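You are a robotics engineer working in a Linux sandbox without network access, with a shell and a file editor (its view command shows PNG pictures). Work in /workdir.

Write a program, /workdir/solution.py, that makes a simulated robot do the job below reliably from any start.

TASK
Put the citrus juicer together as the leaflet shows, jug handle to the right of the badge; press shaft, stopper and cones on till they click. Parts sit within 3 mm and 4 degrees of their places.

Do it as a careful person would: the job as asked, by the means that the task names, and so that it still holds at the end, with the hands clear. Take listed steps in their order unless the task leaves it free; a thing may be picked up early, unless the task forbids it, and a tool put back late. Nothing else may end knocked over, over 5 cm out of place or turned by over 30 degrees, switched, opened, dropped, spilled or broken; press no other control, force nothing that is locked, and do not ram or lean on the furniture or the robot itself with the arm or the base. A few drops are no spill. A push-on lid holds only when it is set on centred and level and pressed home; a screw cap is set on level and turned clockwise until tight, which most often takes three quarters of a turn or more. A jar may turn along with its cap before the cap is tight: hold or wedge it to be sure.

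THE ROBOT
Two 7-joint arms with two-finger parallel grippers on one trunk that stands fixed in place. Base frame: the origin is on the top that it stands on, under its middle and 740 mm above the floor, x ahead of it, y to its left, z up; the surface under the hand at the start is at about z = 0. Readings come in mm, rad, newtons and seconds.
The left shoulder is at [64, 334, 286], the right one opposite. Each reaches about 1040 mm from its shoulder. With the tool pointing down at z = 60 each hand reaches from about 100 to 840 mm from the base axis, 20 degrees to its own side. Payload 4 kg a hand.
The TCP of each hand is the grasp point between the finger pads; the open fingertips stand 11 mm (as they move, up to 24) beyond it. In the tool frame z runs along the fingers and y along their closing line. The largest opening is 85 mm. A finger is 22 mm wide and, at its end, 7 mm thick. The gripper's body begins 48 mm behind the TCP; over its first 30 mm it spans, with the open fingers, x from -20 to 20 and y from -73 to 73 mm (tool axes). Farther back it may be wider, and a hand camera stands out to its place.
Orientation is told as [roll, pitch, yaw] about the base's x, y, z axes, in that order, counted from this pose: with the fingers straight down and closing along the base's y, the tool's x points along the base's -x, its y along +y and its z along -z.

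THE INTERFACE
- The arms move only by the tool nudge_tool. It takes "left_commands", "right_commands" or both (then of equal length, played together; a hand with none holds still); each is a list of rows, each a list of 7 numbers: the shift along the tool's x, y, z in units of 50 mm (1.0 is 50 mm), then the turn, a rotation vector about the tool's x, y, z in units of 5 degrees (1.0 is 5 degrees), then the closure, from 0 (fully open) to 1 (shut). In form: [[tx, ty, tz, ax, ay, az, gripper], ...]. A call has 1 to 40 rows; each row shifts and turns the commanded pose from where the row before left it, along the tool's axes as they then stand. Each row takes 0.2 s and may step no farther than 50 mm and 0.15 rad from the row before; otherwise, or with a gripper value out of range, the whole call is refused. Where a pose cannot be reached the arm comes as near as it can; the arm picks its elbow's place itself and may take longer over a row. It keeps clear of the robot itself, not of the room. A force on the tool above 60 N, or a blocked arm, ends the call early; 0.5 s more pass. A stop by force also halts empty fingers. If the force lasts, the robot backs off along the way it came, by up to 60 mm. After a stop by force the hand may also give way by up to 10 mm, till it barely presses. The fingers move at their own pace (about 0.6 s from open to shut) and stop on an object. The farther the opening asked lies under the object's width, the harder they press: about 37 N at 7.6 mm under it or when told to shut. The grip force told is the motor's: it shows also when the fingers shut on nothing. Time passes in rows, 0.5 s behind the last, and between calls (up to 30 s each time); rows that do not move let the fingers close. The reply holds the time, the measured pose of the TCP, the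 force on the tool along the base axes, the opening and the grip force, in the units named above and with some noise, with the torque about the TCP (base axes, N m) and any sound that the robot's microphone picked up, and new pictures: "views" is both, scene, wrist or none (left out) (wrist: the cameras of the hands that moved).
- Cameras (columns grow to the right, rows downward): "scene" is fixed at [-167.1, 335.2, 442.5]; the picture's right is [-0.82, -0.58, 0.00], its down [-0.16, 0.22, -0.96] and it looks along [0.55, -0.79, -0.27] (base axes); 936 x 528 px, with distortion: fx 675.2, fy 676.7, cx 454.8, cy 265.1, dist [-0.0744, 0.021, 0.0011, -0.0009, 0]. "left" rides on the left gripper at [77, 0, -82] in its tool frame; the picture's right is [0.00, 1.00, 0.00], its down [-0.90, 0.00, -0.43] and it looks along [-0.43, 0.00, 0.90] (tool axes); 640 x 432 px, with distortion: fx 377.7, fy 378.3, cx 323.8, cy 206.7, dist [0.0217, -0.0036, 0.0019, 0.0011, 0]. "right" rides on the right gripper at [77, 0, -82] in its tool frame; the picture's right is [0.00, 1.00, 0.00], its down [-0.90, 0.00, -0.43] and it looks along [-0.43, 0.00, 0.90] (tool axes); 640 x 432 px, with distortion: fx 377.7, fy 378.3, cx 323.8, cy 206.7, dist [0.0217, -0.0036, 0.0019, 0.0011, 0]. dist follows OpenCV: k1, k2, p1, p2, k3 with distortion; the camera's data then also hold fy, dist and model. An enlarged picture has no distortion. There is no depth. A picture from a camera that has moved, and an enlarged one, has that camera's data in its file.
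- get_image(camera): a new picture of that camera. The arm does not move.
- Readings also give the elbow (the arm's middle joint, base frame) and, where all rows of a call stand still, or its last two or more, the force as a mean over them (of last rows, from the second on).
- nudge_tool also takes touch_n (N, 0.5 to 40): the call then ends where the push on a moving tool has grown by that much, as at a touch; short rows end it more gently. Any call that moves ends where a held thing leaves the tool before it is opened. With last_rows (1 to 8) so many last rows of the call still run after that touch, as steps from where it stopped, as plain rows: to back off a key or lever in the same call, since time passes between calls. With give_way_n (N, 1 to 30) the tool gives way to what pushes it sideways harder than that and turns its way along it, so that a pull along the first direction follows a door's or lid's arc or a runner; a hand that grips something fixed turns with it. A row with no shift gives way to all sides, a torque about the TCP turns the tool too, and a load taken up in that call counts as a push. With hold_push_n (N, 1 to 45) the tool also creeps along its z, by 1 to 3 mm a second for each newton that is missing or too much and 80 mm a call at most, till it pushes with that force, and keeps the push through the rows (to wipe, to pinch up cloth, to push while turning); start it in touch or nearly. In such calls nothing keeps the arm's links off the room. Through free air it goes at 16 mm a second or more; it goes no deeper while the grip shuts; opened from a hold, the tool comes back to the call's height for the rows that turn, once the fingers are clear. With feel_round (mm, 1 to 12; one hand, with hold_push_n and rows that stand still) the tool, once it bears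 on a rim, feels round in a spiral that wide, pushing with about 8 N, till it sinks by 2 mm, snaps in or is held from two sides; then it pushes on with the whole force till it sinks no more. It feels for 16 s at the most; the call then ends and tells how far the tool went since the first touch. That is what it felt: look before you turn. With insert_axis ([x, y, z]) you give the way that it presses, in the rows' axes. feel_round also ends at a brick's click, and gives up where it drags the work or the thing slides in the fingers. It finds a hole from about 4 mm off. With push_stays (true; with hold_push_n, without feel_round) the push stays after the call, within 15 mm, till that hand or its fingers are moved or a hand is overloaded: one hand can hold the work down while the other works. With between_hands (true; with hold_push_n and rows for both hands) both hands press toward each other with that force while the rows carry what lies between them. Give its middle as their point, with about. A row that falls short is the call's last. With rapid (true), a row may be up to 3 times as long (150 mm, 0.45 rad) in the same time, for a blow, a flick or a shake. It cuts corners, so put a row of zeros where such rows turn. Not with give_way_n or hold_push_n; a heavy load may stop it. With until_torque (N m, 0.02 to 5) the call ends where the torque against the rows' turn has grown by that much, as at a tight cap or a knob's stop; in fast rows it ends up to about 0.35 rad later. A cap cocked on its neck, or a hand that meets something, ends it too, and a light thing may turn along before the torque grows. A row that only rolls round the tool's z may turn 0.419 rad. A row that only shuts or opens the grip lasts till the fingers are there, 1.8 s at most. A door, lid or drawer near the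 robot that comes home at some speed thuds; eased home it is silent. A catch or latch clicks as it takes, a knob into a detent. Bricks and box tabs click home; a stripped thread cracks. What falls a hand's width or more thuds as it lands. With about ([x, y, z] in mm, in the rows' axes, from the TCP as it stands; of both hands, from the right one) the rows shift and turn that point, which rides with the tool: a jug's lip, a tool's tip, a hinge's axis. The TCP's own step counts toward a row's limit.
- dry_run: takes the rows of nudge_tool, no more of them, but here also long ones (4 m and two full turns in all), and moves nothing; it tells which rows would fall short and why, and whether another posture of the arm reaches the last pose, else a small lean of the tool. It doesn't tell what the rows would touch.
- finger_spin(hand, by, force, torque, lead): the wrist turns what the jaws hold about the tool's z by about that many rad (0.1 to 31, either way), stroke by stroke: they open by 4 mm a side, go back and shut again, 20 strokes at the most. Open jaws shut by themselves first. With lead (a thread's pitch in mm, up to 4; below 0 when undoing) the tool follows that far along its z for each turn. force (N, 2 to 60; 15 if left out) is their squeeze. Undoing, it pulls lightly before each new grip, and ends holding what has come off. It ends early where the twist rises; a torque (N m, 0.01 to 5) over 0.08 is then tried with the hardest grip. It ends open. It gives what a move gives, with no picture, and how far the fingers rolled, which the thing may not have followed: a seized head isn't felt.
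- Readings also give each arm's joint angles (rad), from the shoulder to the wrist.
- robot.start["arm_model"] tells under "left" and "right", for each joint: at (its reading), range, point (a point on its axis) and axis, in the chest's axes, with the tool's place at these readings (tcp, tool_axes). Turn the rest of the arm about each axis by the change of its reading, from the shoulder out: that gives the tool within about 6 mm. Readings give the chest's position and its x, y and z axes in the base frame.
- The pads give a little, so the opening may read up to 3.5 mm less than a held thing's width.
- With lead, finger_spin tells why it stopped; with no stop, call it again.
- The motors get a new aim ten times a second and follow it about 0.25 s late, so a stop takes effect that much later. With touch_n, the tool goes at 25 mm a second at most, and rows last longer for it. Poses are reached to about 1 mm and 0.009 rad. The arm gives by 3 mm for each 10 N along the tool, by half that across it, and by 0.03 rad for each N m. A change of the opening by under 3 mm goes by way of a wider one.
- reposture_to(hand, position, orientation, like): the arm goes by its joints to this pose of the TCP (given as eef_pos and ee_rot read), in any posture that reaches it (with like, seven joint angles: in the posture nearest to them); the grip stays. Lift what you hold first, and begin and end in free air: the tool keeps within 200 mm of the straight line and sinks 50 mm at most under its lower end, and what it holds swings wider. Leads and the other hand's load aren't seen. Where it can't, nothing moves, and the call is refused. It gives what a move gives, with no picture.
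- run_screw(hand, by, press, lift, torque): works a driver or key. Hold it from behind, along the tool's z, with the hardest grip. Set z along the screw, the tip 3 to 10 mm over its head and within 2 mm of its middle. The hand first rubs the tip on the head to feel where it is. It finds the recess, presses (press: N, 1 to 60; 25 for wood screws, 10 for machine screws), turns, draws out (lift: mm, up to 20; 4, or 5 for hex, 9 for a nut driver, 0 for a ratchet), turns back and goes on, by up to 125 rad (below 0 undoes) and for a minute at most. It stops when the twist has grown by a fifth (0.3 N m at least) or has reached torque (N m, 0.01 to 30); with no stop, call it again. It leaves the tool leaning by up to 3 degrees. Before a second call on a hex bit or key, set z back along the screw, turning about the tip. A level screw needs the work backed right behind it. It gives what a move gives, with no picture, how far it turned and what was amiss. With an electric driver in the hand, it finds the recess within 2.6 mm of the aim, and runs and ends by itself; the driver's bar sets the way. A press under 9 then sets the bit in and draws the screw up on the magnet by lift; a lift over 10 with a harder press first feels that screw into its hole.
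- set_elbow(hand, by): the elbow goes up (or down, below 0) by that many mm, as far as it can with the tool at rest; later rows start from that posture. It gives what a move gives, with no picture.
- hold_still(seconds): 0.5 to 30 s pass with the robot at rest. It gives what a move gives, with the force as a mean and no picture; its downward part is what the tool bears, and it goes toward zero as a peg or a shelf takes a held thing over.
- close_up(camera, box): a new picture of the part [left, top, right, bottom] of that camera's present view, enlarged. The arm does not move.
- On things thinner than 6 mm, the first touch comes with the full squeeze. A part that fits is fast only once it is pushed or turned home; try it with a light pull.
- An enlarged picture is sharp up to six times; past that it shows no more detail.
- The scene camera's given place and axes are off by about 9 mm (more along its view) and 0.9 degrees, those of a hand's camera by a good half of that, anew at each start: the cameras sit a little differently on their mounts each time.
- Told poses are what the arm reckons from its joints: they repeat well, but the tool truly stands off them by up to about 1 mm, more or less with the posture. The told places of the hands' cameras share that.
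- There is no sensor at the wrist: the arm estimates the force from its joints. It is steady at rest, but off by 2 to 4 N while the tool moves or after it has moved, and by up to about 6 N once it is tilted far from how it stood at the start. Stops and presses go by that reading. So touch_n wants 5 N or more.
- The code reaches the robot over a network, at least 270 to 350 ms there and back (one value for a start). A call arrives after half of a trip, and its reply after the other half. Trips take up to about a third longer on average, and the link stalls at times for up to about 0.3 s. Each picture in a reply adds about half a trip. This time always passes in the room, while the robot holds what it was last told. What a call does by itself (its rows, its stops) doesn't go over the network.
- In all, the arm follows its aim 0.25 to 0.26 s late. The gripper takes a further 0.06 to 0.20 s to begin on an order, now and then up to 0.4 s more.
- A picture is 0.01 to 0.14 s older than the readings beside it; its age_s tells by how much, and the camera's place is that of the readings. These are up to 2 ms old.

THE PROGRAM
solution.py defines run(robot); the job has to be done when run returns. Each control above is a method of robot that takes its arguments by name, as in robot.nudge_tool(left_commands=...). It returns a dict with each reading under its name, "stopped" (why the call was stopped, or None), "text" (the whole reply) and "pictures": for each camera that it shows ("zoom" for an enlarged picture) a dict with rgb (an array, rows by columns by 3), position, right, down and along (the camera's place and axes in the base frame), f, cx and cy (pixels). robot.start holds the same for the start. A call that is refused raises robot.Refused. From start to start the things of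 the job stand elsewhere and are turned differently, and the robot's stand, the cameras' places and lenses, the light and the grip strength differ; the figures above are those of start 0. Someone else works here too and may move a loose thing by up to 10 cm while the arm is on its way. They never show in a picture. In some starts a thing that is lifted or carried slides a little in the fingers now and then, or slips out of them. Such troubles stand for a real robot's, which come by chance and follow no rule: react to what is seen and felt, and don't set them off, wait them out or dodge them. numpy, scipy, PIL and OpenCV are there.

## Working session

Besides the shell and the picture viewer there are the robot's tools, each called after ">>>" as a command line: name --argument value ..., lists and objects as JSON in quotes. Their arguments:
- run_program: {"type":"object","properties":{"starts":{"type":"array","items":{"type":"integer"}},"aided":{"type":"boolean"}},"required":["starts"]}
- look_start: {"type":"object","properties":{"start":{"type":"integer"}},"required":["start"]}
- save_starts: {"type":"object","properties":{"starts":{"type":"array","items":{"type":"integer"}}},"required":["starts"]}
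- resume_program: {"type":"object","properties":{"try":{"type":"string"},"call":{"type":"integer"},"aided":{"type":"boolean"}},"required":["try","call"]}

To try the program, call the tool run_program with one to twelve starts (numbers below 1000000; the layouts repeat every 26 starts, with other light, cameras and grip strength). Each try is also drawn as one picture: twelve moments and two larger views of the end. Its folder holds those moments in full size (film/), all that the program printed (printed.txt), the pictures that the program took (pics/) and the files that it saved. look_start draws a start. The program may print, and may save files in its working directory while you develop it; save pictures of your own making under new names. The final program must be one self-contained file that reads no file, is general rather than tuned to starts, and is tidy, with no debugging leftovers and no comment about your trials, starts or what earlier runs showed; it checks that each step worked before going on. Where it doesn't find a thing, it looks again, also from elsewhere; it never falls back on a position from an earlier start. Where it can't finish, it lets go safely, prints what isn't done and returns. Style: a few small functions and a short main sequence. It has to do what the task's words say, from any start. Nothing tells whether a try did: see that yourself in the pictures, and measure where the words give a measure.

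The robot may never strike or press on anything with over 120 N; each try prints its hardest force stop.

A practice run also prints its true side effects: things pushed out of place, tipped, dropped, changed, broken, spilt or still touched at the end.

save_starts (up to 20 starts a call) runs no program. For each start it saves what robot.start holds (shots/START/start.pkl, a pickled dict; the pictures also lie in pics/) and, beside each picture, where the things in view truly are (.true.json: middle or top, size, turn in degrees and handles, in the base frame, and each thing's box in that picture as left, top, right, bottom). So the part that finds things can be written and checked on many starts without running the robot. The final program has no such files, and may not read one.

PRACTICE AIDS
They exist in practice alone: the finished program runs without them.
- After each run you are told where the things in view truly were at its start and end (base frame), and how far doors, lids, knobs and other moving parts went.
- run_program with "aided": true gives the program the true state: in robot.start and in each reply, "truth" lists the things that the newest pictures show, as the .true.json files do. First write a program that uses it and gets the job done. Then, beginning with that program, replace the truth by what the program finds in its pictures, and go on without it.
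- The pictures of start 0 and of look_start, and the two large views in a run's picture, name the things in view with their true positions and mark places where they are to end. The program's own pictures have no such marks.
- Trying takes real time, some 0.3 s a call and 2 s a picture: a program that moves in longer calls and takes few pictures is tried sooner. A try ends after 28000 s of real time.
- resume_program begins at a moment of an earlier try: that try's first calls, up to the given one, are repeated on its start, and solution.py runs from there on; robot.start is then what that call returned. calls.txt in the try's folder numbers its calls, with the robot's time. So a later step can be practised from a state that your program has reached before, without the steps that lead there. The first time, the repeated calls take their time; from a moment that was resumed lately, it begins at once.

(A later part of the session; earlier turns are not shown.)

```bash
cd /workdir && wc -l src/* && cat src/a_head.py src/b_shapes.py src/c_vision.py
```

```text
   92 src/a_head.py
  160 src/b_shapes.py
  281 src/c_vision.py
  150 src/d_arm.py
  132 src/e_bench.py
  186 src/f_find.py
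  377 src/g_job.py
 1378 total
"""Puts the citrus juicer together, part by part, with the two hand cameras.

Lengths are in mm and turns in degrees, joint angles in rad; a pose is a 4 x 4 matrix in the base frame.
"""
from dataclasses import dataclass, replace
from functools import cached_property
from itertools import islice, product

import cv2
import numpy as np
from numpy.linalg import inv, norm
from scipy.optimize import least_squares
from scipy.spatial.distance import cdist
from scipy.spatial.transform import Rotation


class Setback(Exception):
    """A step did not work."""


# ---------------------------------------------------------------- poses

def shift(x=0.0, y=0.0, z=0.0):
    pose = np.eye(4)
    pose[:3, 3] = x, y, z
    return pose


def turn(x=0.0, y=0.0, z=0.0):
    pose = np.eye(4)
    pose[:3, :3] = cv2.Rodrigues(np.radians([x, y, z], dtype=float))[0]
    return pose


def nudged(change):
    return shift(*change[:3]) @ turn(*change[3:])


def moved(pose, points):
    return np.asarray(points) @ pose[:3, :3].T + pose[:3, 3]


def turn_of(pose):
    return Rotation.from_matrix(pose[:3, :3]).as_rotvec(degrees=True)


def change_between(pose, other):
    """The shift and the turn, in the pose's axes, that lead to the other pose."""
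    change = inv(pose) @ other
    return np.r_[change[:3, 3], turn_of(change)]


def is_near(pose, other, mm, degrees):
    change = change_between(pose, other)
    return norm(change[:3]) < mm and norm(change[3:]) < degrees


def heading(vector):
    return np.degrees(np.arctan2(vector[1], vector[0]))


def yaw_of(pose):
    return heading(pose[:, 1]) - 90


def lean_of(pose):
    return np.degrees(np.arccos(np.clip(pose[2, 2], -1, 1)))


def is_fallen(pose):
    return lean_of(pose) > 20


def wrapped(angle, period=360):
    return (angle + period / 2) % period - period / 2


def unit(vectors):
    return vectors / np.maximum(norm(vectors, axis=-1, keepdims=True), 1e-9)


def grid(xs, ys, zs=(0,)):
    return np.stack(np.meshgrid(xs, ys, zs, indexing="ij"), -1).reshape(-1, 3).astype(float)


def span(reach, step):
    return np.arange(-reach, reach + step / 2, step)


DOWN = turn(y=180)


# ---------------------------------------------------------------- the parts

class Turned:
    """A solid of revolution of one colour. Its (radius, height) profile runs anticlockwise;
    at the `blunt` heights its corners show no edge."""
    CELL = 0.25

    def __init__(self, colour, profile, place=shift(), blunt=()):
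        self.colour, self.profile, self.place, self.blunt = colour, np.array(profile, float), place, blunt
        self.section = np.zeros((self.profile.max(0)[::-1] / self.CELL + 3).astype(int), np.uint8)
        cv2.fillPoly(self.section, [np.int32(np.round(self.profile / self.CELL + (0, 1)))], 1)
        self.section = cv2.erode(self.section, np.ones((3, 3)))
        self.hull = np.vstack([self.ring(r, z, 13) for r, z in cv2.convexHull(np.float32(profile))[:, 0] if r])

    def holds(self, points):
        x, y, z = np.moveaxis(moved(inv(self.place), points) / self.CELL, -1, 0)
        rows, columns = self.section.shape
        return self.section[np.clip(z + 1.5, 0, rows - 1).astype(int),
                            np.clip(np.hypot(x, y) + 0.5, 0, columns - 1).astype(int)] > 0

    def filling(self, count):
        """Points spread through the solid."""
        cells = np.argwhere(self.section)
        z, r = cells[np.linspace(0, len(cells) - 1, count).astype(int)].T * self.CELL
        angle = 2.4 * np.arange(count)
        return moved(self.place, np.c_[r * np.cos(angle), r * np.sin(angle), z])

    def ring(self, r, z, count):
        angle = np.linspace(0, 2 * np.pi, count)
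        return moved(self.place, np.c_[r * np.cos(angle), r * np.sin(angle), np.full(count, z)])

    def lines(self, eye):
        """Its sharp rings, and its outline as seen from the eye."""
        eye = moved(inv(self.place), eye)
        for (r, z), (r2, z2) in zip(self.profile, np.roll(self.profile, -1, 0)):
            if r and z not in self.blunt:
                yield self.ring(r, z, int(np.clip(3 * r, 24, 80)))
            facing = (r + (r2 - r) / (z2 - z) * (eye[2] - z)) / (norm(eye[:2]) + 1e-9) if z2 > z else 1
            for side in (-1, 1) if abs(facing) < 0.9 else ():
                angle = np.arctan2(eye[1], eye[0]) + side * np.arccos(facing)
                ends = np.outer([r, r2], [np.cos(angle), np.sin(angle), 0]) + np.outer([z, z2], [0, 0, 1])
                yield moved(self.place, np.linspace(*ends, 2 + int((z2 - z) / 2)))


class Shape:
    """Turned solids, and coloured patches (grids of points) that show how the part is turned."""

    def __init__(self, *solids, patches=()):
        self.solids, self.patches = solids, patches
        centred = tuple(s for s in solids if norm(s.place[:2, 2:]) < 1e-6)
        self.core = self if centred == solids and not patches else Shape(*centred)
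        self.pieces = [s.hull for s in solids] + [p.reshape(-1, 3) for _, p in patches]
        self.hull = np.vstack(self.pieces)
        self.radius, self.top = norm(self.hull[:, :2], axis=1).max(), self.hull[:, 2].max()
        self.middle = np.array([0, 0, self.top / 2])
        self.colours = [(s.colour, s.filling(40)) for s in solids] + [(c, p.reshape(-1, 3)) for c, p in patches]

    def topped(self, other, place):
        """This shape with the other one on it."""
        solids = [(s, s.place) for s in self.solids] + [(s, place @ s.place) for s in other.solids]
        return Shape(*(Turned("mixed", s.profile, at, s.blunt) for s, at in solids), patches=self.patches)

    def lying(self, tilt):
        """The pose in which it lies on the table at this tilt, with its middle over the origin."""
        pose = turn(y=tilt) @ shift(*-self.middle)
        return shift(z=-moved(pose, self.hull)[:, 2].min()) @ pose

    def drums(self, pose):
        """Drums that cover the shape. A drum is an upright cylinder (x, y, z, radius, half height, padding)."""
        if is_fallen(pose):
            return np.array([[*point, 4, 4, 0] for point in moved(pose, np.vstack([self.hull, self.colours[0][1]]))])
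        outer = [p for p in self.pieces if norm(p[:, :2], axis=1).max() > self.core.radius + 1]
        pieces = [moved(pose, p) for p in [s.hull for s in self.core.solids] + outer]
        middles = [(p.min(0) + p.max(0)) / 2 for p in pieces]
        return np.array([[*m, norm((p - m)[:, :2], axis=1).max(), np.ptp(p[:, 2]) / 2, 0] for p, m in zip(pieces, middles)])

    def hides(self, points, eye):
        rays = points[:, None] + unit(eye - points)[:, None] * np.arange(1, 140, 1.5)[:, None]
        return np.any([solid.holds(rays).any(1) for solid in self.solids], 0)

    def edges(self, eye):
        """Points on the edges that the eye sees, and the edges' directions."""
        lines = [line for solid in self.solids for line in solid.lines(eye)]
        lines += [line for _, p in self.patches for line in (p[0], p[-1], p[:, 0], p[:, -1])]
        points = np.vstack([(line[1:] + line[:-1]) / 2 for line in lines])
        ways = unit(np.vstack([np.diff(line, axis=0) for line in lines]))
        seen = ~self.hides(points, eye)
        return points[seen], ways[seen]


@dataclass(eq=False)
class Part:
    name: str
    shape: Shape
    seat: tuple = (0, 0, 0)     # where its foot belongs, in the frame of the juicer's base
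    onto: "Part" = None         # the part that it has to be lined up with
    entry: float = 0            # how far above its seat it is free of the juicer
    short: float = 2.5          # how far above its seat it is guided well enough to be let go
    width: float = 0            # between the fingers
    tips: float = 0             # height of the fingertips over its foot
    rim: float = 0              # radius of the wall by which a wide part is held
    lean: float = 48            # how far the hand may lean to take it
    clicks: bool = False
    period: float = 0           # turn after which it looks the same; 0 for a round part
    falls: tuple = ()           # the tilts at which it may lie when it has tipped over, the usual one first


def badge():
    angle, z = np.meshgrid(np.radians(span(30, 3)), np.linspace(20.3, 48.7, 15))
    r = 69.9 - 0.115 * z
    return np.dstack([r * np.sin(angle), -r * np.cos(angle), z])


def blade(side):
    return grid(side * np.linspace(14, 45, 16), span(1.9, 1.9), [9]).reshape(16, 3, 3)


SPOUT = -77
BASE = Part("juicer base", Shape(
    Turned("grey", [(0, 0), (67, 0), (69, 4), (62, 64), (61.9, 70), (57.8, 70), (56.6, 68), (56.6, 62), (19, 62),
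                    (19, 70), (15.6, 70), (14.7, 68.5), (14.7, 62), (0, 62)], blunt=(0, 64, 68, 68.5, 62)),
    patches=[("orange", badge())]), period=360)
SHAFT = Part("drive shaft", Shape(
    Turned("grey", [(0, 0), (12.5, 0), (14, 1.5), (14, 11.4), (6, 12), (6, 101.8), (4.1, 104), (0, 104)],
           blunt=(0, 12))),
    (0, 0, 62), BASE, entry=8, width=12, tips=74, clicks=True, falls=(95, 80, 66, 110))
JUG = Part("juice jug", Shape(
    Turned("grey", [(6.8, 12), (50.5, 12), (50.5, 0), (55.5, 0), (55.5, 11), (60, 11.5), (60, 70), (57, 70),
                    (57, 15), (10.6, 15), (10.6, 60), (6.8, 60)], blunt=(11,)),
    Turned("grey", [(0, 36), (11, 36), (11, 61), (7.8, 61), (7, 43), (0, 43)], shift(SPOUT), blunt=(43,)),
    Turned("orange", [(0, 66), (6, 66), (6, 86), (0, 86)], shift(z=59) @ turn(y=90), blunt=(66, 86))),
    (0, 0, 62), SHAFT, entry=104, width=21, tips=40, lean=24, period=360)
STOPPER = Part("spout stopper", Shape(
    Turned("orange", [(0, 0), (5, 0), (6.3, 1.5), (6.3, 7), (11, 7.5), (11, 20.3), (9.6, 22), (0, 22)], blunt=(0, 7))),
    (SPOUT, 0, 116), JUG, entry=7, width=22, tips=9.5, clicks=True, falls=(90, 180))
SIEVE = Part("fine juice sieve", Shape(
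    Turned("grey", [(11.6, 0), (55.5, 0), (55.5, 12.9), (62.8, 13), (62.8, 26.7), (60, 27), (60, 15.4), (53, 15.5),
                    (53, 2.4), (11.6, 2.5)], blunt=(12.9, 15.4, 2.4))),
    (0, 0, 119), SHAFT, entry=47, width=3, tips=17, rim=61.4, lean=24)
STRAINER = Part("pulp strainer", Shape(
    Turned("orange", [(7.6, 0), (51.5, 0), (51.5, 6.9), (58.8, 7), (58.8, 33.8), (55.8, 33.8), (55.8, 9.9),
                      (48.8, 10), (48.8, 2.4), (7.6, 2.5)], blunt=(6.9, 9.9, 2.4))),
    (0, 0, 127), SIEVE, entry=39, width=3, tips=21.5, rim=57.3, lean=24)
WIPER = Part("pulp wiper", Shape(
    Turned("green", [(6.6, 0), (13, 0), (13, 16), (6.6, 16)]), patches=[("green", blade(-1)), ("green", blade(1))]),
    (0, 0, 130), SHAFT, entry=36, width=26, tips=3, period=180)
SMALL_CONE = Part("small reamer cone", Shape(
    Turned("yellow", [(0, 0), (26, 0), (26, 2.6), (21, 3), (21, 13), (17, 24), (10.5, 34), (3.5, 39.5), (0, 40)],
           blunt=(3, 24, 34, 39.5))),
    (0, 0, 147), SHAFT, entry=19, width=42, tips=4.5, clicks=True, falls=(113,))
LARGE_CONE = Part("large reamer cone", Shape(
    Turned("grey", [(0, 0), (29, 0), (29, 13), (26.5, 26), (20, 39), (6, 52), (0, 53)], blunt=(26, 39, 52))),
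    (0, 0, 150), SMALL_CONE, entry=37, short=12, width=58, tips=2, clicks=True, falls=(101,))
COVER = Part("dust cover", Shape(
    Turned("grey", [(0, 0), (62.8, 0), (62.8, 8), (59.5, 9), (55, 35), (49, 44), (36, 55), (0, 55)], blunt=(9, 35, 44)),
    Turned("orange", [(0, 55), (11.7, 55), (11.7, 71.5), (10.4, 73), (0, 73)])),
    (0, 0, 155), STRAINER, entry=48, width=23, tips=57.5)
STEPS = [SHAFT, JUG, STOPPER, SIEVE, STRAINER, WIPER, SMALL_CONE, LARGE_CONE, COVER]


# ---------------------------------------------------------------- seeing

# Log ratios red/green and green/blue, less those of the table top.
TINTS = [("wood", 0, 0), ("grey", -0.16, -0.22), ("grey", -0.27, -0.45), ("blue", -0.47, -0.68),
         ("orange", 0.3, 0.12), ("orange", 0.42, 0.65), ("yellow", -0.02, 0.8), ("green", -0.55, 0.25),
         ("red", 0.5, -0.27)]
LEAFLET_SLOPE = 0.52
MOUNT = shift(77, 0, -82) @ turn(y=-25.49) @ turn(z=90)
IN_PLACE = np.zeros((1, 3))


def fingertips(opening):
    """How far the fingertips stand beyond the TCP."""
    return np.sqrt(57 ** 2 - (opening / 2 - 5.5) ** 2) - 32.8


class View:
    """A picture of a hand camera, with the pose of the tool when it was taken."""

    def __init__(self, picture, arm):
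        self.arm, self.tool, self.opening = arm, arm.pose.copy(), arm.opening
        axes = np.c_[picture["right"], picture["down"], picture["along"]]
        self.tool[:3, :3] = Rotation.from_matrix(axes).as_matrix() @ MOUNT[:3, :3].T
        self.focal = np.array([picture["f"], picture.get("fy", picture["f"])])
        self.centre = np.array([picture["cx"], picture["cy"]])
        rgb = np.ascontiguousarray(picture["rgb"])
        if "dist" in picture:
            matrix = np.vstack([np.c_[np.diag(self.focal), self.centre], [0, 0, 1]])
            rgb = cv2.undistort(rgb, matrix, np.array(picture["dist"], float))
        self.size = np.array(rgb.shape[1::-1])
        self.rgb = cv2.GaussianBlur(rgb.astype(np.float32), (0, 0), 0.9)

    @property
    def camera(self):
        return self.tool @ self.arm.mount

    @property
    def eye(self):
        return self.camera[:3, 3]

    def project(self, points):
        local = moved(inv(self.camera), points)
        return local[..., :2] / np.maximum(local[..., 2:], 1) * self.focal + self.centre

    def scale(self, point):
        """Pixels to the mm."""
        return self.focal[0] / max(moved(inv(self.camera), point)[2], 50)

    def across(self, points, ways):
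        """The pixels of edge points, and the edges' normals there."""
        pixels = self.project(points)
        return pixels, unit(self.project(points + 0.1 * ways) - pixels)[..., ::-1] * (1, -1)

    @staticmethod
    def read(image, pixels):
        flat = np.float32(pixels).reshape(-1, 2)
        block = np.resize(flat, (len(flat) // 1024 + 1, 1024, 2))
        values = cv2.remap(image, block, None, cv2.INTER_LINEAR).reshape(-1, *image.shape[2:])
        return values[:len(flat)].reshape(pixels.shape[:-1] + image.shape[2:])

    @cached_property
    def free(self):
        """1 where no finger is in the picture."""
        mask = np.pad(np.ones(self.size[::-1] - 8, np.float32), 4)
        inner, tip = self.opening / 2, fingertips(self.opening)
        for side, (x, y, front, back) in product((-1, 1), ((12, 9, 1.5, -42), (13, 14, -8, -50), (20, 45, -36, -70))):
            corners = grid((-x, x), (side * (inner - 1), side * (inner + y)), (tip + front, tip + back))
            cv2.fillConvexPoly(mask, cv2.convexHull(np.int32(self.project(moved(self.tool, corners)))), 0)
        return mask

    @cached_property
    def masks(self):
        """For each colour, 1 where the picture shows it."""
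        tint = -np.diff(np.log(self.rgb + 6), axis=2)
        wood = tint[(np.abs(tint - (0.21, 0.3)) < (0.11, 0.16)).all(2)]
        tint -= np.median(wood, 0) if len(wood) > 10000 else (0.21, 0.3)
        nearest = np.argmin([((tint - t[1:]) ** 2).sum(2) for t in TINTS], 0)
        names = np.array([t[0] for t in TINTS])
        return {name: (names == name)[nearest] * self.free for name in names} | {"mixed": (nearest > 0) * self.free}

    @cached_property
    def grain(self):
        """The direction of the edges, as a doubled angle whose length is 1 on a clear edge."""
        image = np.log(self.rgb + 15)
        x, y = (cv2.Sobel(image, -1, *d, scale=1 / 8) for d in ((1, 0), (0, 1)))
        tensor = np.dstack([(x * x - y * y).sum(2), (2 * x * y).sum(2), (x * x + y * y).sum(2)])
        tensor = cv2.GaussianBlur(tensor, (0, 0), self.focal[0] / 600)
        return tensor[..., :2] / (tensor[..., 2:] + 4e-4) * self.free[..., None]


def seen_edges(view, shape, pose, others=()):
    """The shape's edges that neither it nor one of the other (shape, pose) hides."""
    points, ways = shape.edges(moved(inv(pose), view.eye))
    for other, place in others:
        seen = ~other.hides(moved(inv(place) @ pose, points), moved(inv(place), view.eye))
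        points, ways = points[seen], ways[seen]
    return points, ways


def match_edges(view, shape, pose, reach, others=()):
    """Pairs model edge points with picture edges up to `reach` mm away; also gives the share that found one."""
    points, ways = seen_edges(view, shape, pose, others)
    pixels, normals = view.across(moved(pose, points), ways @ pose[:3, :3].T)
    before_fingers = (moved(inv(view.tool) @ pose, points) * (1, 0, -1) > (13, -1, -35)).all(1)
    inside = ((pixels > 6) & (pixels < view.size - 6)).all(1)
    keep = inside & (before_fingers | (view.read(view.free, pixels) > 0.9))
    points, pixels, normals = points[keep], pixels[keep], normals[keep]
    width = max(reach * view.scale(moved(pose, shape.middle)), 1.8)
    steps = np.linspace(-width, width, 41)
    line = pixels[:, None] + steps[:, None] * normals[:, None]
    ahead = normals[:, None, ::-1] * (1.5, -1.5)
    rise = norm(sum(view.read(view.rgb, line + k * ahead + normals[:, None])
                    - view.read(view.rgb, line + k * ahead - normals[:, None]) for k in (-1, 0, 1)), axis=2) / 3
    peaks = (rise[:, 1:-1] >= rise[:, :-2]) & (rise[:, 1:-1] >= rise[:, 2:]) & (rise[:, 1:-1] > 3)
    best = (peaks * rise[:, 1:-1] * np.exp(-(steps[1:-1] / width) ** 2)).argmax(1) + 1
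    found = peaks.any(1)
    return points[found], (pixels + steps[best, None] * normals)[found], normals[found], found.sum() / max(len(found), 25)


def misfit(view, pose, points, pixels, normals):
    return ((view.project(moved(pose, points)) - pixels) * normals).sum(1)


def fit(view, shape, pose, frame, spread, others=()):
    """Draws the shape onto the picture's edges; it may shift and turn in `frame` by about `spread`.
    Gives its pose, and how well the picture agrees, up to 1."""
    def placed(x):
        return frame @ nudged(x * spread) @ inv(frame) @ pose

    x, spread, support = np.zeros(6), np.array(spread, float), 0
    for reach in (2, 1.3, 0.9, 0.6, 0.6):
        *pairs, support = match_edges(view, shape, placed(x), reach, others)
        scale = max(0.4 * reach * view.scale(pose[:3, 3]), 0.6)
        x = least_squares(lambda x: np.r_[softened(misfit(view, placed(x), *pairs) / scale), 2 * x], x, max_nfev=8).x
    return placed(x), support * edge_match(view, shape, placed(x), IN_PLACE, others, due=0.2)[0]


def softened(errors):
    return np.sign(errors) * np.sqrt(np.log1p(errors ** 2))


def colour_match(view, colours, pose, shifts):
    """For each shift of the pose: the share of the right colour, and the share that is in view."""
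    right, seen = [], []
    for colour, points in colours:
        pixels = view.project(moved(pose, points) + shifts[:, None])
        seen.append(view.read(view.free, pixels).mean(1))
        right.append(view.read(view.masks[colour], pixels).mean(1))
    return np.sum(right, 0) / (np.sum(seen, 0) + 1e-6), np.mean(seen, 0)


def edge_match(view, shape, pose, shifts, others=(), due=0.7):
    """For each shift of the pose: how well the picture's edges run along the shape's, up to 1 if the due share is in view."""
    points, ways = seen_edges(view, shape, pose, others)
    pixels, normals = view.across(moved(pose, points[::2]) + shifts[:, None], ways[::2] @ pose[:3, :3].T)
    x, y = np.moveaxis(normals, -1, 0)
    agree = (view.read(view.grain, pixels) * np.stack([x * x - y * y, 2 * x * y], -1)).sum((1, 2))
    return agree / np.maximum(view.read(view.free, pixels).sum(1), due * len(points) / 2 + 1)


def track(view, shape, pose, shifts, spread, others=(), turns=(0,)):
    """Fits the shape, beginning with the shift and the turn about the vertical that suit the picture best."""
    middle = shift(*moved(pose, shape.middle))
    poses = [middle @ turn(z=angle) @ inv(middle) @ pose for angle in turns]
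    scores = np.array([edge_match(view, shape, pose, shifts, others) for pose in poses])
    pose = shift(*shifts[scores.max(0).argmax()]) @ poses[scores.max(1).argmax()]
    return fit(view, shape, pose, shift(*moved(pose, shape.middle)) @ turn(z=yaw_of(pose)), spread, others)


def swivel(view, shape, pose):
    return track(view, shape, pose, IN_PLACE, (1, 1, 0, 0, 0, 2), turns=span(21, 0.75))[0]


def trust(view, points):
    """Near views from straight above count the most."""
    rays = view.eye - points
    return unit(rays)[..., 2] ** 4 * (500 / norm(rays, axis=-1)) ** 2


def table_around(view, shape, pose, shifts):
    """For each shift of the pose: the share of bare table just outside the shape's outline."""
    angles, hull = np.arange(14) * np.pi / 7, moved(pose, shape.hull)
    rays = (hull.mean(0) + shifts - view.eye)[:, None]
    ways = unit(np.cross(rays, np.c_[np.cos(angles), np.sin(angles)] @ view.camera[:3, :2].T))
    outermost = (ways @ unit(hull + shifts[:, None] - view.eye).swapaxes(1, 2)).argmax(2)
    pixels = view.project(hull[outermost] + 7 * ways + shifts[:, None])
    return view.read(view.masks["wood"], pixels).sum(1) / np.maximum(view.read(view.free, pixels).sum(1), 9)


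def blob_match(view, shape, pose, shifts):
    """For each shift of the pose: how well colours and outline agree, up to 1, and the view's weight."""
    right, seen = colour_match(view, shape.colours, pose, shifts)
    likely = (right > 0.5) & (seen > 0.6)
    right[likely] *= 0.1 + 0.9 * table_around(view, shape, pose, shifts[likely])
    return right * likely, trust(view, pose[:3, 3] + shifts) * (seen > 0.6) * seen ** 4


def search(views, shape, pose, shifts):
    """Where, among the shifts of the pose, the views show the shape on the table: poses, with scores up to 1."""
    blobs, weights = np.swapaxes([blob_match(view, shape, pose, shifts) for view in views], 0, 1)
    promise = (blobs * np.sqrt(weights / (weights.max(0) + 1e-3))).max(0)
    finds = []
    while len(finds) < 6 and promise.max(initial=0) > 0.2:
        i = promise.argmax()
        promise[norm(shifts - shifts[i], axis=1) < max(shape.radius, 25)] = 0
        near, chosen = shifts[i] + grid(span(15, 1.5), span(15, 1.5)), np.argsort(-weights[:, i])[:4]
        chosen, there = chosen[weights[chosen, i] > 0], shift(*shifts[i]) @ pose
        scores = np.array([blob_match(views[k], shape, pose, near)[0]
                           * edge_match(views[k], shape, there, near - shifts[i]) for k in chosen])
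        votes = weights[chosen, i] * scores.max(1).clip(1e-3)
        finds.append((shift(*near[scores[votes.argmax()].argmax()]) @ pose, votes.sum() / weights[chosen, i].sum()))
    return finds


def facing(views, part, pose):
    """The pose, turned about its axis to where the views show the badge, the handle or a blade; and its share in view."""
    colour, points = part.shape.colours[-1]
    angles = np.arange(0, 360, 3)
    ring = np.array([moved(turn(z=angle), points[::2]) for angle in angles])
    right = seen = 0
    for view in views:
        shown = ~part.shape.core.hides(ring.reshape(-1, 3), moved(inv(pose), view.eye)).reshape(ring.shape[:2])
        pixels = view.project(moved(pose, ring))
        right += (view.read(view.masks[colour], pixels) * shown).mean(1)
        seen += (view.read(view.free, pixels) * shown).mean(1)
    score = right - 0.2 * seen
    offsets = wrapped(angles - angles[score.argmax()])
    weights = np.maximum(score - 0.8 * score.max(), 0) * (np.abs(offsets) < 30) + 1e-9
    angle = angles[score.argmax()] + np.average(offsets, weights=weights)
    return pose @ turn(z=wrapped(angle, part.period)), right[score.argmax()]


def share_of(views, colour, points):
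    """How many of the views that see each point show the colour there, and how many see it."""
    pixels = [view.project(points) for view in views]
    return (sum(view.read(view.masks[colour], p) for view, p in zip(views, pixels)),
            sum(view.read(view.free, p) for view, p in zip(views, pixels)))


def leaflet_match(views, candidates):
    """For each (x, y, heading) of the middle of a leaflet's lower edge: how well the views agree, up to 1."""
    sheet = grid([0], span(200, 25), (10, 35, 110))
    beside = np.r_[grid([0], (-245, -220, 220, 245), (10, 25, 40, 55)), grid((-10, -30), span(200, 25))]
    turns, scores = Rotation.from_euler("z", candidates[:, 2:], degrees=True).as_matrix().swapaxes(1, 2), []
    for colour, points in (("grey", sheet), ("wood", beside)):
        points[:, 0] += LEAFLET_SLOPE * points[:, 2]
        right, seen = share_of(views, colour, points @ turns + (candidates * (1, 1, 0))[:, None])
        scores.append((right + 0.15) / (seen + 0.2))
    return np.hstack(scores).mean(1)


def find_leaflet(views, base):
    """The pose of the leaflet that stands behind the juicer's base, and its score up to 1."""
    x, y, angle = grid(np.arange(100, 500, 20), span(260, 20), span(70, 7)).T
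    spots = (x + 1j * y) * np.exp(1j * np.radians(angle)) + complex(*base[:2, 3])
    candidates = np.c_[spots.real, spots.imag, angle]
    for step in (16, 8, 4, 2):
        leaders = candidates[np.argsort(leaflet_match(views, candidates))[-12:]]
        candidates = np.vstack(leaders[:, None] + step * grid(span(2, 1), span(2, 1), span(0.3, 0.15)))
    scores = leaflet_match(views, candidates)
    x, y, angle = candidates[scores > scores.max() - 0.005].mean(0)
    return shift(x, y) @ turn(z=angle), scores.max()


def fit_mount(arm, shape, sightings):
    """Corrects the camera's place on the hand so that all (view, pose) show the shape at one spot, and gives that."""
    pairs = [match_edges(view, shape, pose, 0.8)[:3] for view, pose in sightings]
    first = shift(*sightings[0][1][:2, 3])

    def misfits(x):
        arm.mount = MOUNT @ nudged(x[:6])
        pose = shift(x[6], x[7]) @ first @ np.diag([1 + x[8] / 100] * 2 + [1, 1])
        return np.concatenate([misfit(view, pose, *pair) / view.scale(pose[:3, 3]) for (view, _), pair in zip(sightings, pairs)])

    x, spread = np.zeros(9), np.array([4, 4, 4, 0.5, 0.5, 0.5, 30, 30, 0.5])
    for scale in (5, 0.2):
        x = least_squares(lambda x: np.r_[softened(misfits(x) / scale), x / spread], x).x
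    arm.mount = MOUNT @ nudged(x[:6])
    return shift(x[6], x[7]) @ first
```

```bash
cd /workdir && cat src/d_arm.py src/e_bench.py
```

```text
# ---------------------------------------------------------------- the arms

UPPER_ARM, FOREARM, HAND = 420.8, 314.4, 309.5


def balls(frame, rows):
    """Drums for balls (x, y, z, radius) that are given in the frame."""
    rows = np.array(rows, float)
    return np.c_[moved(frame, rows[:, :3]), np.zeros((len(rows), 2)), rows[:, 3]]


def hand_balls(opening):
    """Balls that cover the fingers, the camera and the wrist."""
    half, tip = opening / 2, fingertips(opening)
    side = [(x, half + 3.5, tip - back, 6) for x in (-6.5, 6.5) for back in (5, 15)]
    side += [(0, half + 6, tip - 28, 12), (0, half + 15, tip - 44, 15), (0, 37 + 0.55 * half, -43 - 0.4 * half, 13),
             (0, 53 + 0.13 * half, -64 - 0.55 * half, 13), (0, 12 + 0.5 * half, -58, 21), (55, 28, -148, 24)]
    middle = [(82, 0, -94, 24), (-35, 0, -110, 22), *((0, 0, z, 43 - z / 60) for z in range(-105, -310, -28))]
    return np.r_[side, np.multiply(side, (1, -1, 1, 1)), middle]


class Arm:
    """One arm with its gripper and its camera."""

    def __init__(self, robot, side):
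        self.robot, self.side, self.mount, self.closure = robot, side, MOUNT, 0.0
        self.shoulder = np.array([60, 330 if side == "left" else -330, 286.0])
        self.signs = np.array((-1, 1, 1, 1, 1, 1, 1) if side == "left" else (1, 1, -1, 1, -1, 1, -1))
        self.load, self.hold = None, None       # the part in the fingers, and its pose in the tool frame
        self.sighted = None
        self.snaps = self.pops = 0              # catches heard closing, and springing open
        self.note(robot.start)
        self.aim = self.home = self.pose

    def note(self, reply):
        position, angles, self.force, self.opening, joints = (
            np.array(reply[f"{self.side}_{key}"]) for key in ("eef_pos", "ee_rot", "ft_force", "width", "joint angles"))
        self.pose = shift(*position) @ turn(*Rotation.from_euler("xyz", angles).as_rotvec(degrees=True)) @ DOWN
        self.joints = joints * self.signs
        return self.listen(reply)

    def listen(self, reply):
        heard = " ".join(line for line in reply["text"].splitlines() if line.startswith("heard"))
        self.snaps, self.pops = self.snaps + heard.count("snap"), self.pops + heard.count("pop")
        return reply

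    def bearing(self, pose):
        return heading(pose[:3, 3] - self.shoulder)

    def distance(self, pose):
        return norm(pose[:2, 3] - self.shoulder[:2])

    def aloft(self, bearing, yaw=180, reach=320):
        """A pose high over the table, with the upper arm about upright."""
        return shift(*self.shoulder[:2]) @ turn(z=bearing) @ shift(reach, 0, 430) @ turn(z=yaw) @ DOWN

    def posture(self, pose):
        """The joint angles that reach the pose with the elbow up, or None."""
        wrist = moved(pose, (0, 0, -HAND)) - self.shoulder
        if not 255 < norm(wrist) < 724:
            return None
        elbow = np.arccos((wrist @ wrist - UPPER_ARM ** 2 - FOREARM ** 2) / (2 * UPPER_ARM * FOREARM))
        swing = np.arctan2(wrist[1], wrist[0])
        lean = np.arctan2(norm(wrist[:2]), wrist[2]) - np.arcsin(FOREARM * np.sin(elbow) / norm(wrist))
        hand = turn(y=-np.degrees(lean + elbow)) @ turn(z=-np.degrees(swing)) @ pose
        twist = wrapped(heading(hand[:, 2]), 180) if abs(hand[1, 2]) > 0.02 else 0
        hand = turn(z=-twist) @ hand
        joints = np.r_[swing, lean, 0, elbow, np.radians(twist), np.arctan2(*hand[::2, 2]), np.arctan2(*-hand[1, :2])]
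        return joints if (np.abs(joints) < (2.2, 2.1, 1, 2.5, 2, 1.98, 2.9)).all() else None

    def links(self, joints):
        """The poses of the forearm and the tool."""
        swing, lean, _, bend, twist, pitch, roll = np.degrees(joints)
        elbow = shift(*self.shoulder) @ turn(z=swing) @ turn(y=lean) @ shift(z=UPPER_ARM) @ turn(y=bend)
        return elbow, elbow @ shift(z=FOREARM) @ turn(z=twist) @ turn(y=pitch) @ turn(z=roll + 180) @ shift(z=HAND)

    def drums(self, joints, opening):
        """Drums that cover the forearm, the hand and its load."""
        elbow, tool = self.links(joints)
        forearm = balls(elbow, [(0, 0, z, 58) for z in np.linspace(0, FOREARM, 6)])
        load = [self.load.shape.drums(tool @ self.hold)] if self.load else []
        return np.vstack([forearm, balls(tool, hand_balls(opening)), *load])

    def raised(self, pose, height, least=0):
        """The pose at that height or above, drawn toward the middle of the arm's range by the least share or as needed."""
        inward = unit((self.shoulder - pose[:3, 3]) * (1, 1, 0)) * (self.distance(pose) - 330)
        poses = (shift(*share * inward) @ shift(z=max(height - pose[2, 3], 0)) @ pose for share in np.linspace(least, 1, 21))
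        return next((p for p in poses if self.posture(p) is not None), pose)

    def route(self, poses, step):
        """The postures that the arm passes as it goes by its joints from pose to pose, about `step` apart."""
        postures = [self.joints if joints is None else joints for joints in map(self.posture, poses)]
        return [joints for start, end in zip(postures, postures[1:])
                for joints in np.linspace(start, end, 2 + int(np.abs(end - start).max() / step))]

    def travel(self, pose):
        """Goes to the pose by the joints; if the robot refuses that, along the same route in short straight lines."""
        angles = Rotation.from_matrix((pose @ DOWN)[:3, :3]).as_euler("xyz")
        try:
            reply = self.robot.reposture_to(hand=self.side, position=pose[:3, 3].tolist(), orientation=angles.tolist(),
                                            like=(self.posture(pose) * self.signs).tolist())
            arrived = not self.note(reply)["stopped"]
            self.aim = pose if is_near(self.pose, pose, 3, 2) else self.pose
        except self.robot.Refused:
            stages = [self.links(joints)[1] for joints in self.route([self.aim, pose], 0.25)[1:-1]]
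            arrived = all(self.slide(stage, step=12) for stage in stages + [pose])
        if not arrived:
            raise Setback("the hand has met something or lost its load")

    def play(self, rows, **options):
        commands = [[*map(float, row / np.repeat((50, 5), 3)), self.closure] for row in rows]
        return self.note(self.robot.nudge_tool(**{f"{self.side}_commands": commands}, **options))

    def slide(self, pose, step=20, **options):
        """Goes to the pose in a straight line, `step` mm a row. Tells whether it got there."""
        start, change = self.aim, change_between(self.aim, pose)
        count = int(min(max(norm(change[:3]) / step, norm(change[3:]) / 5), 39)) + 1
        rows, reached = [], start
        for share in np.arange(1, count + 1) / count:
            row = change_between(reached, start @ nudged(share * change))
            rows.append(np.r_[row[:3].round(1), row[3:].round(2)])      # the robot rounds each row like this
            reached = reached @ nudged(rows[-1])
        arrived = not self.play(rows, **options)["stopped"] and is_near(self.pose, pose, 10, 4)
        if not arrived:
            line = unit((pose - start)[:3, 3])
            pose = shift(*line * (line @ (self.pose - pose)[:3, 3])) @ pose
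        self.aim = pose if arrived or is_near(self.pose, pose, 1.5, 1) else self.pose
        return arrived

    def lower(self, pose, force=7):
        """Goes straight down to the pose, slowly enough to stop at a light touch. Tells whether it touched."""
        stages = np.arange(0, max(self.aim[2, 3] - pose[2, 3] - 4, 1), 32)[::-1]
        return not all(self.slide(shift(z=height) @ pose, step=0.9, touch_n=force) for height in stages)

    def grip(self, opening):
        self.closure = float(np.clip(1 - opening / 85, 0, 1))
        self.play(np.zeros((3, 6)))

    def look(self):
        return View(self.listen(self.robot.get_image(camera=self.side))["pictures"][self.side], self)

    def zoom(self, shape, pose, margin=6):
        """An enlarged picture of the shape."""
        wide = self.robot.start["pictures"][self.side]
        local, size = moved(inv(self.pose @ self.mount) @ pose, shape.hull), np.array(wide["rgb"].shape[1::-1])
        low, high = ((local[:, :2] + m) / local[:, 2:] * wide["f"] + (wide["cx"], wide["cy"]) for m in (-margin, margin))
        box = np.r_[np.clip(low.min(0), 0, size - 40), np.clip(high.max(0), 40, size)]
        return View(self.listen(self.robot.close_up(camera=self.side, box=box.astype(int).tolist()))["pictures"]["zoom"], self)


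# ---------------------------------------------------------------- the table

# The robot's fixed parts: the arms' posts, and the mast with its foot and plate.
POSTS = np.array([(60, 330, 170, 52, 170, 0), (60, -330, 170, 52, 170, 0), (0, 0, 20, 50, 20, 0), (0, 0, 65, 40, 25, 0),
                  *((x, y, 102, 15, 10, 0) for x in range(57, -100, -17) for y in (-12, 12)),
                  *((12 - z / 5, 0, z, 26, 25, 0) for z in range(130, 800, 50))], float)
KIT_REACH = 460     # the kit lies up to this far to the left of its leaflet


def gap_between(drums, others):
    sideways = cdist(drums[:, :2], others[:, :2]) - drums[:, 3:4] - others[:, 3]
    upward = np.abs(drums[:, 2:3] - others[:, 2]) - drums[:, 4:5] - others[:, 4]
    gaps = np.where(np.minimum(sideways, upward) > 0, np.hypot(sideways, upward), np.maximum(sideways, upward))
    return (gaps - drums[:, 5:] - others[:, 5]).min()


class Bench:
    """The two arms and what they know of the table. One arm works while the other waits at its home."""

    def __init__(self, robot):
        self.arms = [Arm(robot, "left"), Arm(robot, "right")]
        self.arm = self.arms[1]
        for arm, other in self.arms, self.arms[::-1]:       # toward the other hand is away from the walls
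            arm.home = arm.aloft(arm.bearing(shift(*80 * unit((other.pose - arm.pose)[:3, 3])) @ arm.pose))
        self.juicer = replace(BASE)             # grows by each part
        self.places = {}                        # of the juicer and the loose parts
        self.touched, self.fitted = set(), []
        self.lost_catches = 0                   # open, and not to be closed by pressing
        self.leaflet = self.front = self.back = self.right = None

    @property
    def calibrated(self):
        return [arm for arm in self.arms if arm.mount is not MOUNT]

    def seat(self, part):
        return self.places[self.juicer] @ shift(*part.seat)

    def note_fitted(self, part):
        self.fitted.append(part)
        self.places.pop(part, None)
        self.juicer.shape = self.juicer.shape.topped(part.shape, shift(*part.seat))

    def note_table(self, views, leaflet):
        """Finds the table's edges, in the leaflet's frame. Walls stand at the back and on the right."""
        self.leaflet, xs, ys = leaflet, np.arange(-900, 500, 10), np.arange(-900, 500, 10)
        wood, seen = share_of(views, "wood", moved(self.leaflet, grid(xs, ys)))
        bare = cv2.morphologyEx(np.uint8(wood > 0.6 * seen + 0.3).reshape(len(xs), -1), cv2.MORPH_OPEN, np.ones((5, 5)))
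        self.front, self.back = xs[bare.sum(1) > 8][[0, -1]]
        self.right = ys[bare.sum(0) > 8][0]

    def open_spots(self, spots):
        """Those of the spots where a part of the kit can lie."""
        x, y, _ = moved(inv(self.leaflet), spots).T
        under_leaflet = (np.abs(y) < 210) & (x > 0)
        return spots[(x > self.front) & (x < self.back) & ~under_leaflet & (cdist(spots[:, :2], POSTS[:3, :2]).min(1) > 60)]

    def things(self, ignore=()):
        sheet = grid([21], span(200, 25), np.arange(10, 270, 20))
        sheet[:, 0] += LEAFLET_SLOPE * sheet[:, 2]
        return np.vstack([POSTS, np.c_[moved(self.leaflet, sheet), np.full((len(sheet), 3), (20, 10, 0))],
                          *(part.shape.drums(pose) for part, pose in self.places.items() if part not in ignore)])

    def obstacles(self, arm, ignore=()):
        other = self.arms[arm is self.arms[0]]
        return np.vstack([self.things(ignore), other.drums(other.posture(other.home), 85), (*other.shoulder[:2], 500, 60, 200, 0)])

    def clearance(self, drums, obstacles):
        x, y, z = moved(inv(self.leaflet), drums[:, :3]).T
        walls = (np.minimum(self.back - x, y - self.right) - drums[:, 3] - drums[:, 5]).min() - 10
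        return min(walls, gap_between(drums, obstacles)) if (z + 2 > drums[:, 5]).all() else -50

    def route_clearance(self, arm, poses):
        obstacles = self.obstacles(arm, [arm.load])
        return min(self.clearance(arm.drums(joints, arm.opening), obstacles) for joints in arm.route(poses, 0.04))

    def ranked(self, options, opening, ignore=(), least=3):
        """Of the options (cost, arm, poses, ...), those whose poses are reached with room to spare, the best first."""
        obstacles, ranking = {arm: self.obstacles(arm, ignore) for arm in self.arms}, []
        for cost, arm, poses, *rest in options:
            postures = [arm.posture(pose) for pose in poses]
            if any(joints is None for joints in postures):
                continue
            room = min(self.clearance(arm.drums(joints, opening), obstacles[arm]) for joints in postures)
            effort = np.abs(postures[0] - arm.joints).max() + 5 * abs(postures[0][4]) + 15 * (arm is not self.arm)
            if room > least:
                ranking.append((cost + effort + 300 / (min(room, 30) + 5), arm, poses, *rest))
        return sorted(ranking, key=lambda option: option[0])

    def choose_home(self, arm):
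        """Swings the arm's home outward as far as the walls allow."""
        side = np.sign(arm.shoulder[1])
        for bearing in np.arange(side * arm.bearing(arm.home), 70, 5):
            pose = arm.aloft(side * bearing)
            if self.clearance(arm.drums(arm.posture(pose), 85), POSTS) < 40:
                break
            arm.home = pose

    def go(self, arm, goal):
        """Takes the tool to the goal, over whatever stands in its way."""
        if arm is not self.arm:
            self.go(self.arm, self.arm.home)
            self.arm = arm
        if is_near(arm.aim, goal, 1, 1):
            return
        if arm.posture(goal) is None:
            raise Setback("the hand does not reach that far")
        at_ends = min(self.route_clearance(arm, [pose, pose]) for pose in (arm.aim, goal))
        for room, share, height in product((25, 6), (0, 0.4, 1), range(0, 460, 30)):
            route = [arm.raised(arm.aim, height, share), arm.raised(goal, height, share), goal]
            if self.route_clearance(arm, [arm.aim] + route) > min(room, at_ends - 2):
                break
        else:
            raise Setback("there is no free way for the hand")
        for pose in route:
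            if not is_near(arm.aim, pose, 1, 1):
                arm.travel(pose)

    def look_at(self, point, distance, arms=None, side=(0, 0, 0)):
        """Takes a camera to where it looks down on the point, from that side if one is given."""
        options = []
        for arm, yaw, tilt, nearer in product(arms or self.arms, range(0, 360, 20), (0, -40, -20, 20, 40, 60), (0, 0.2, 0.35)):
            yaw += arm.bearing(shift(*point))
            sight = MOUNT[:3, 3] + distance * (1 - nearer) * np.array([-0.31, 0, 0.95])
            pose = shift(*point) @ turn(z=yaw) @ DOWN @ turn(y=tilt) @ shift(*-sight)
            cost = abs(tilt) / 3 + 40 * nearer - 90 * np.tanh(3 * unit(moved(pose, MOUNT[:3, 3]) - point) @ side)
            options.append((cost + 25 * (arm not in self.calibrated), arm, [pose]))
        for _, arm, (pose,) in self.ranked(options, 85):
            self.go(arm, pose)
            return arm.look()
        raise Setback("no camera can be taken to the spot")
```

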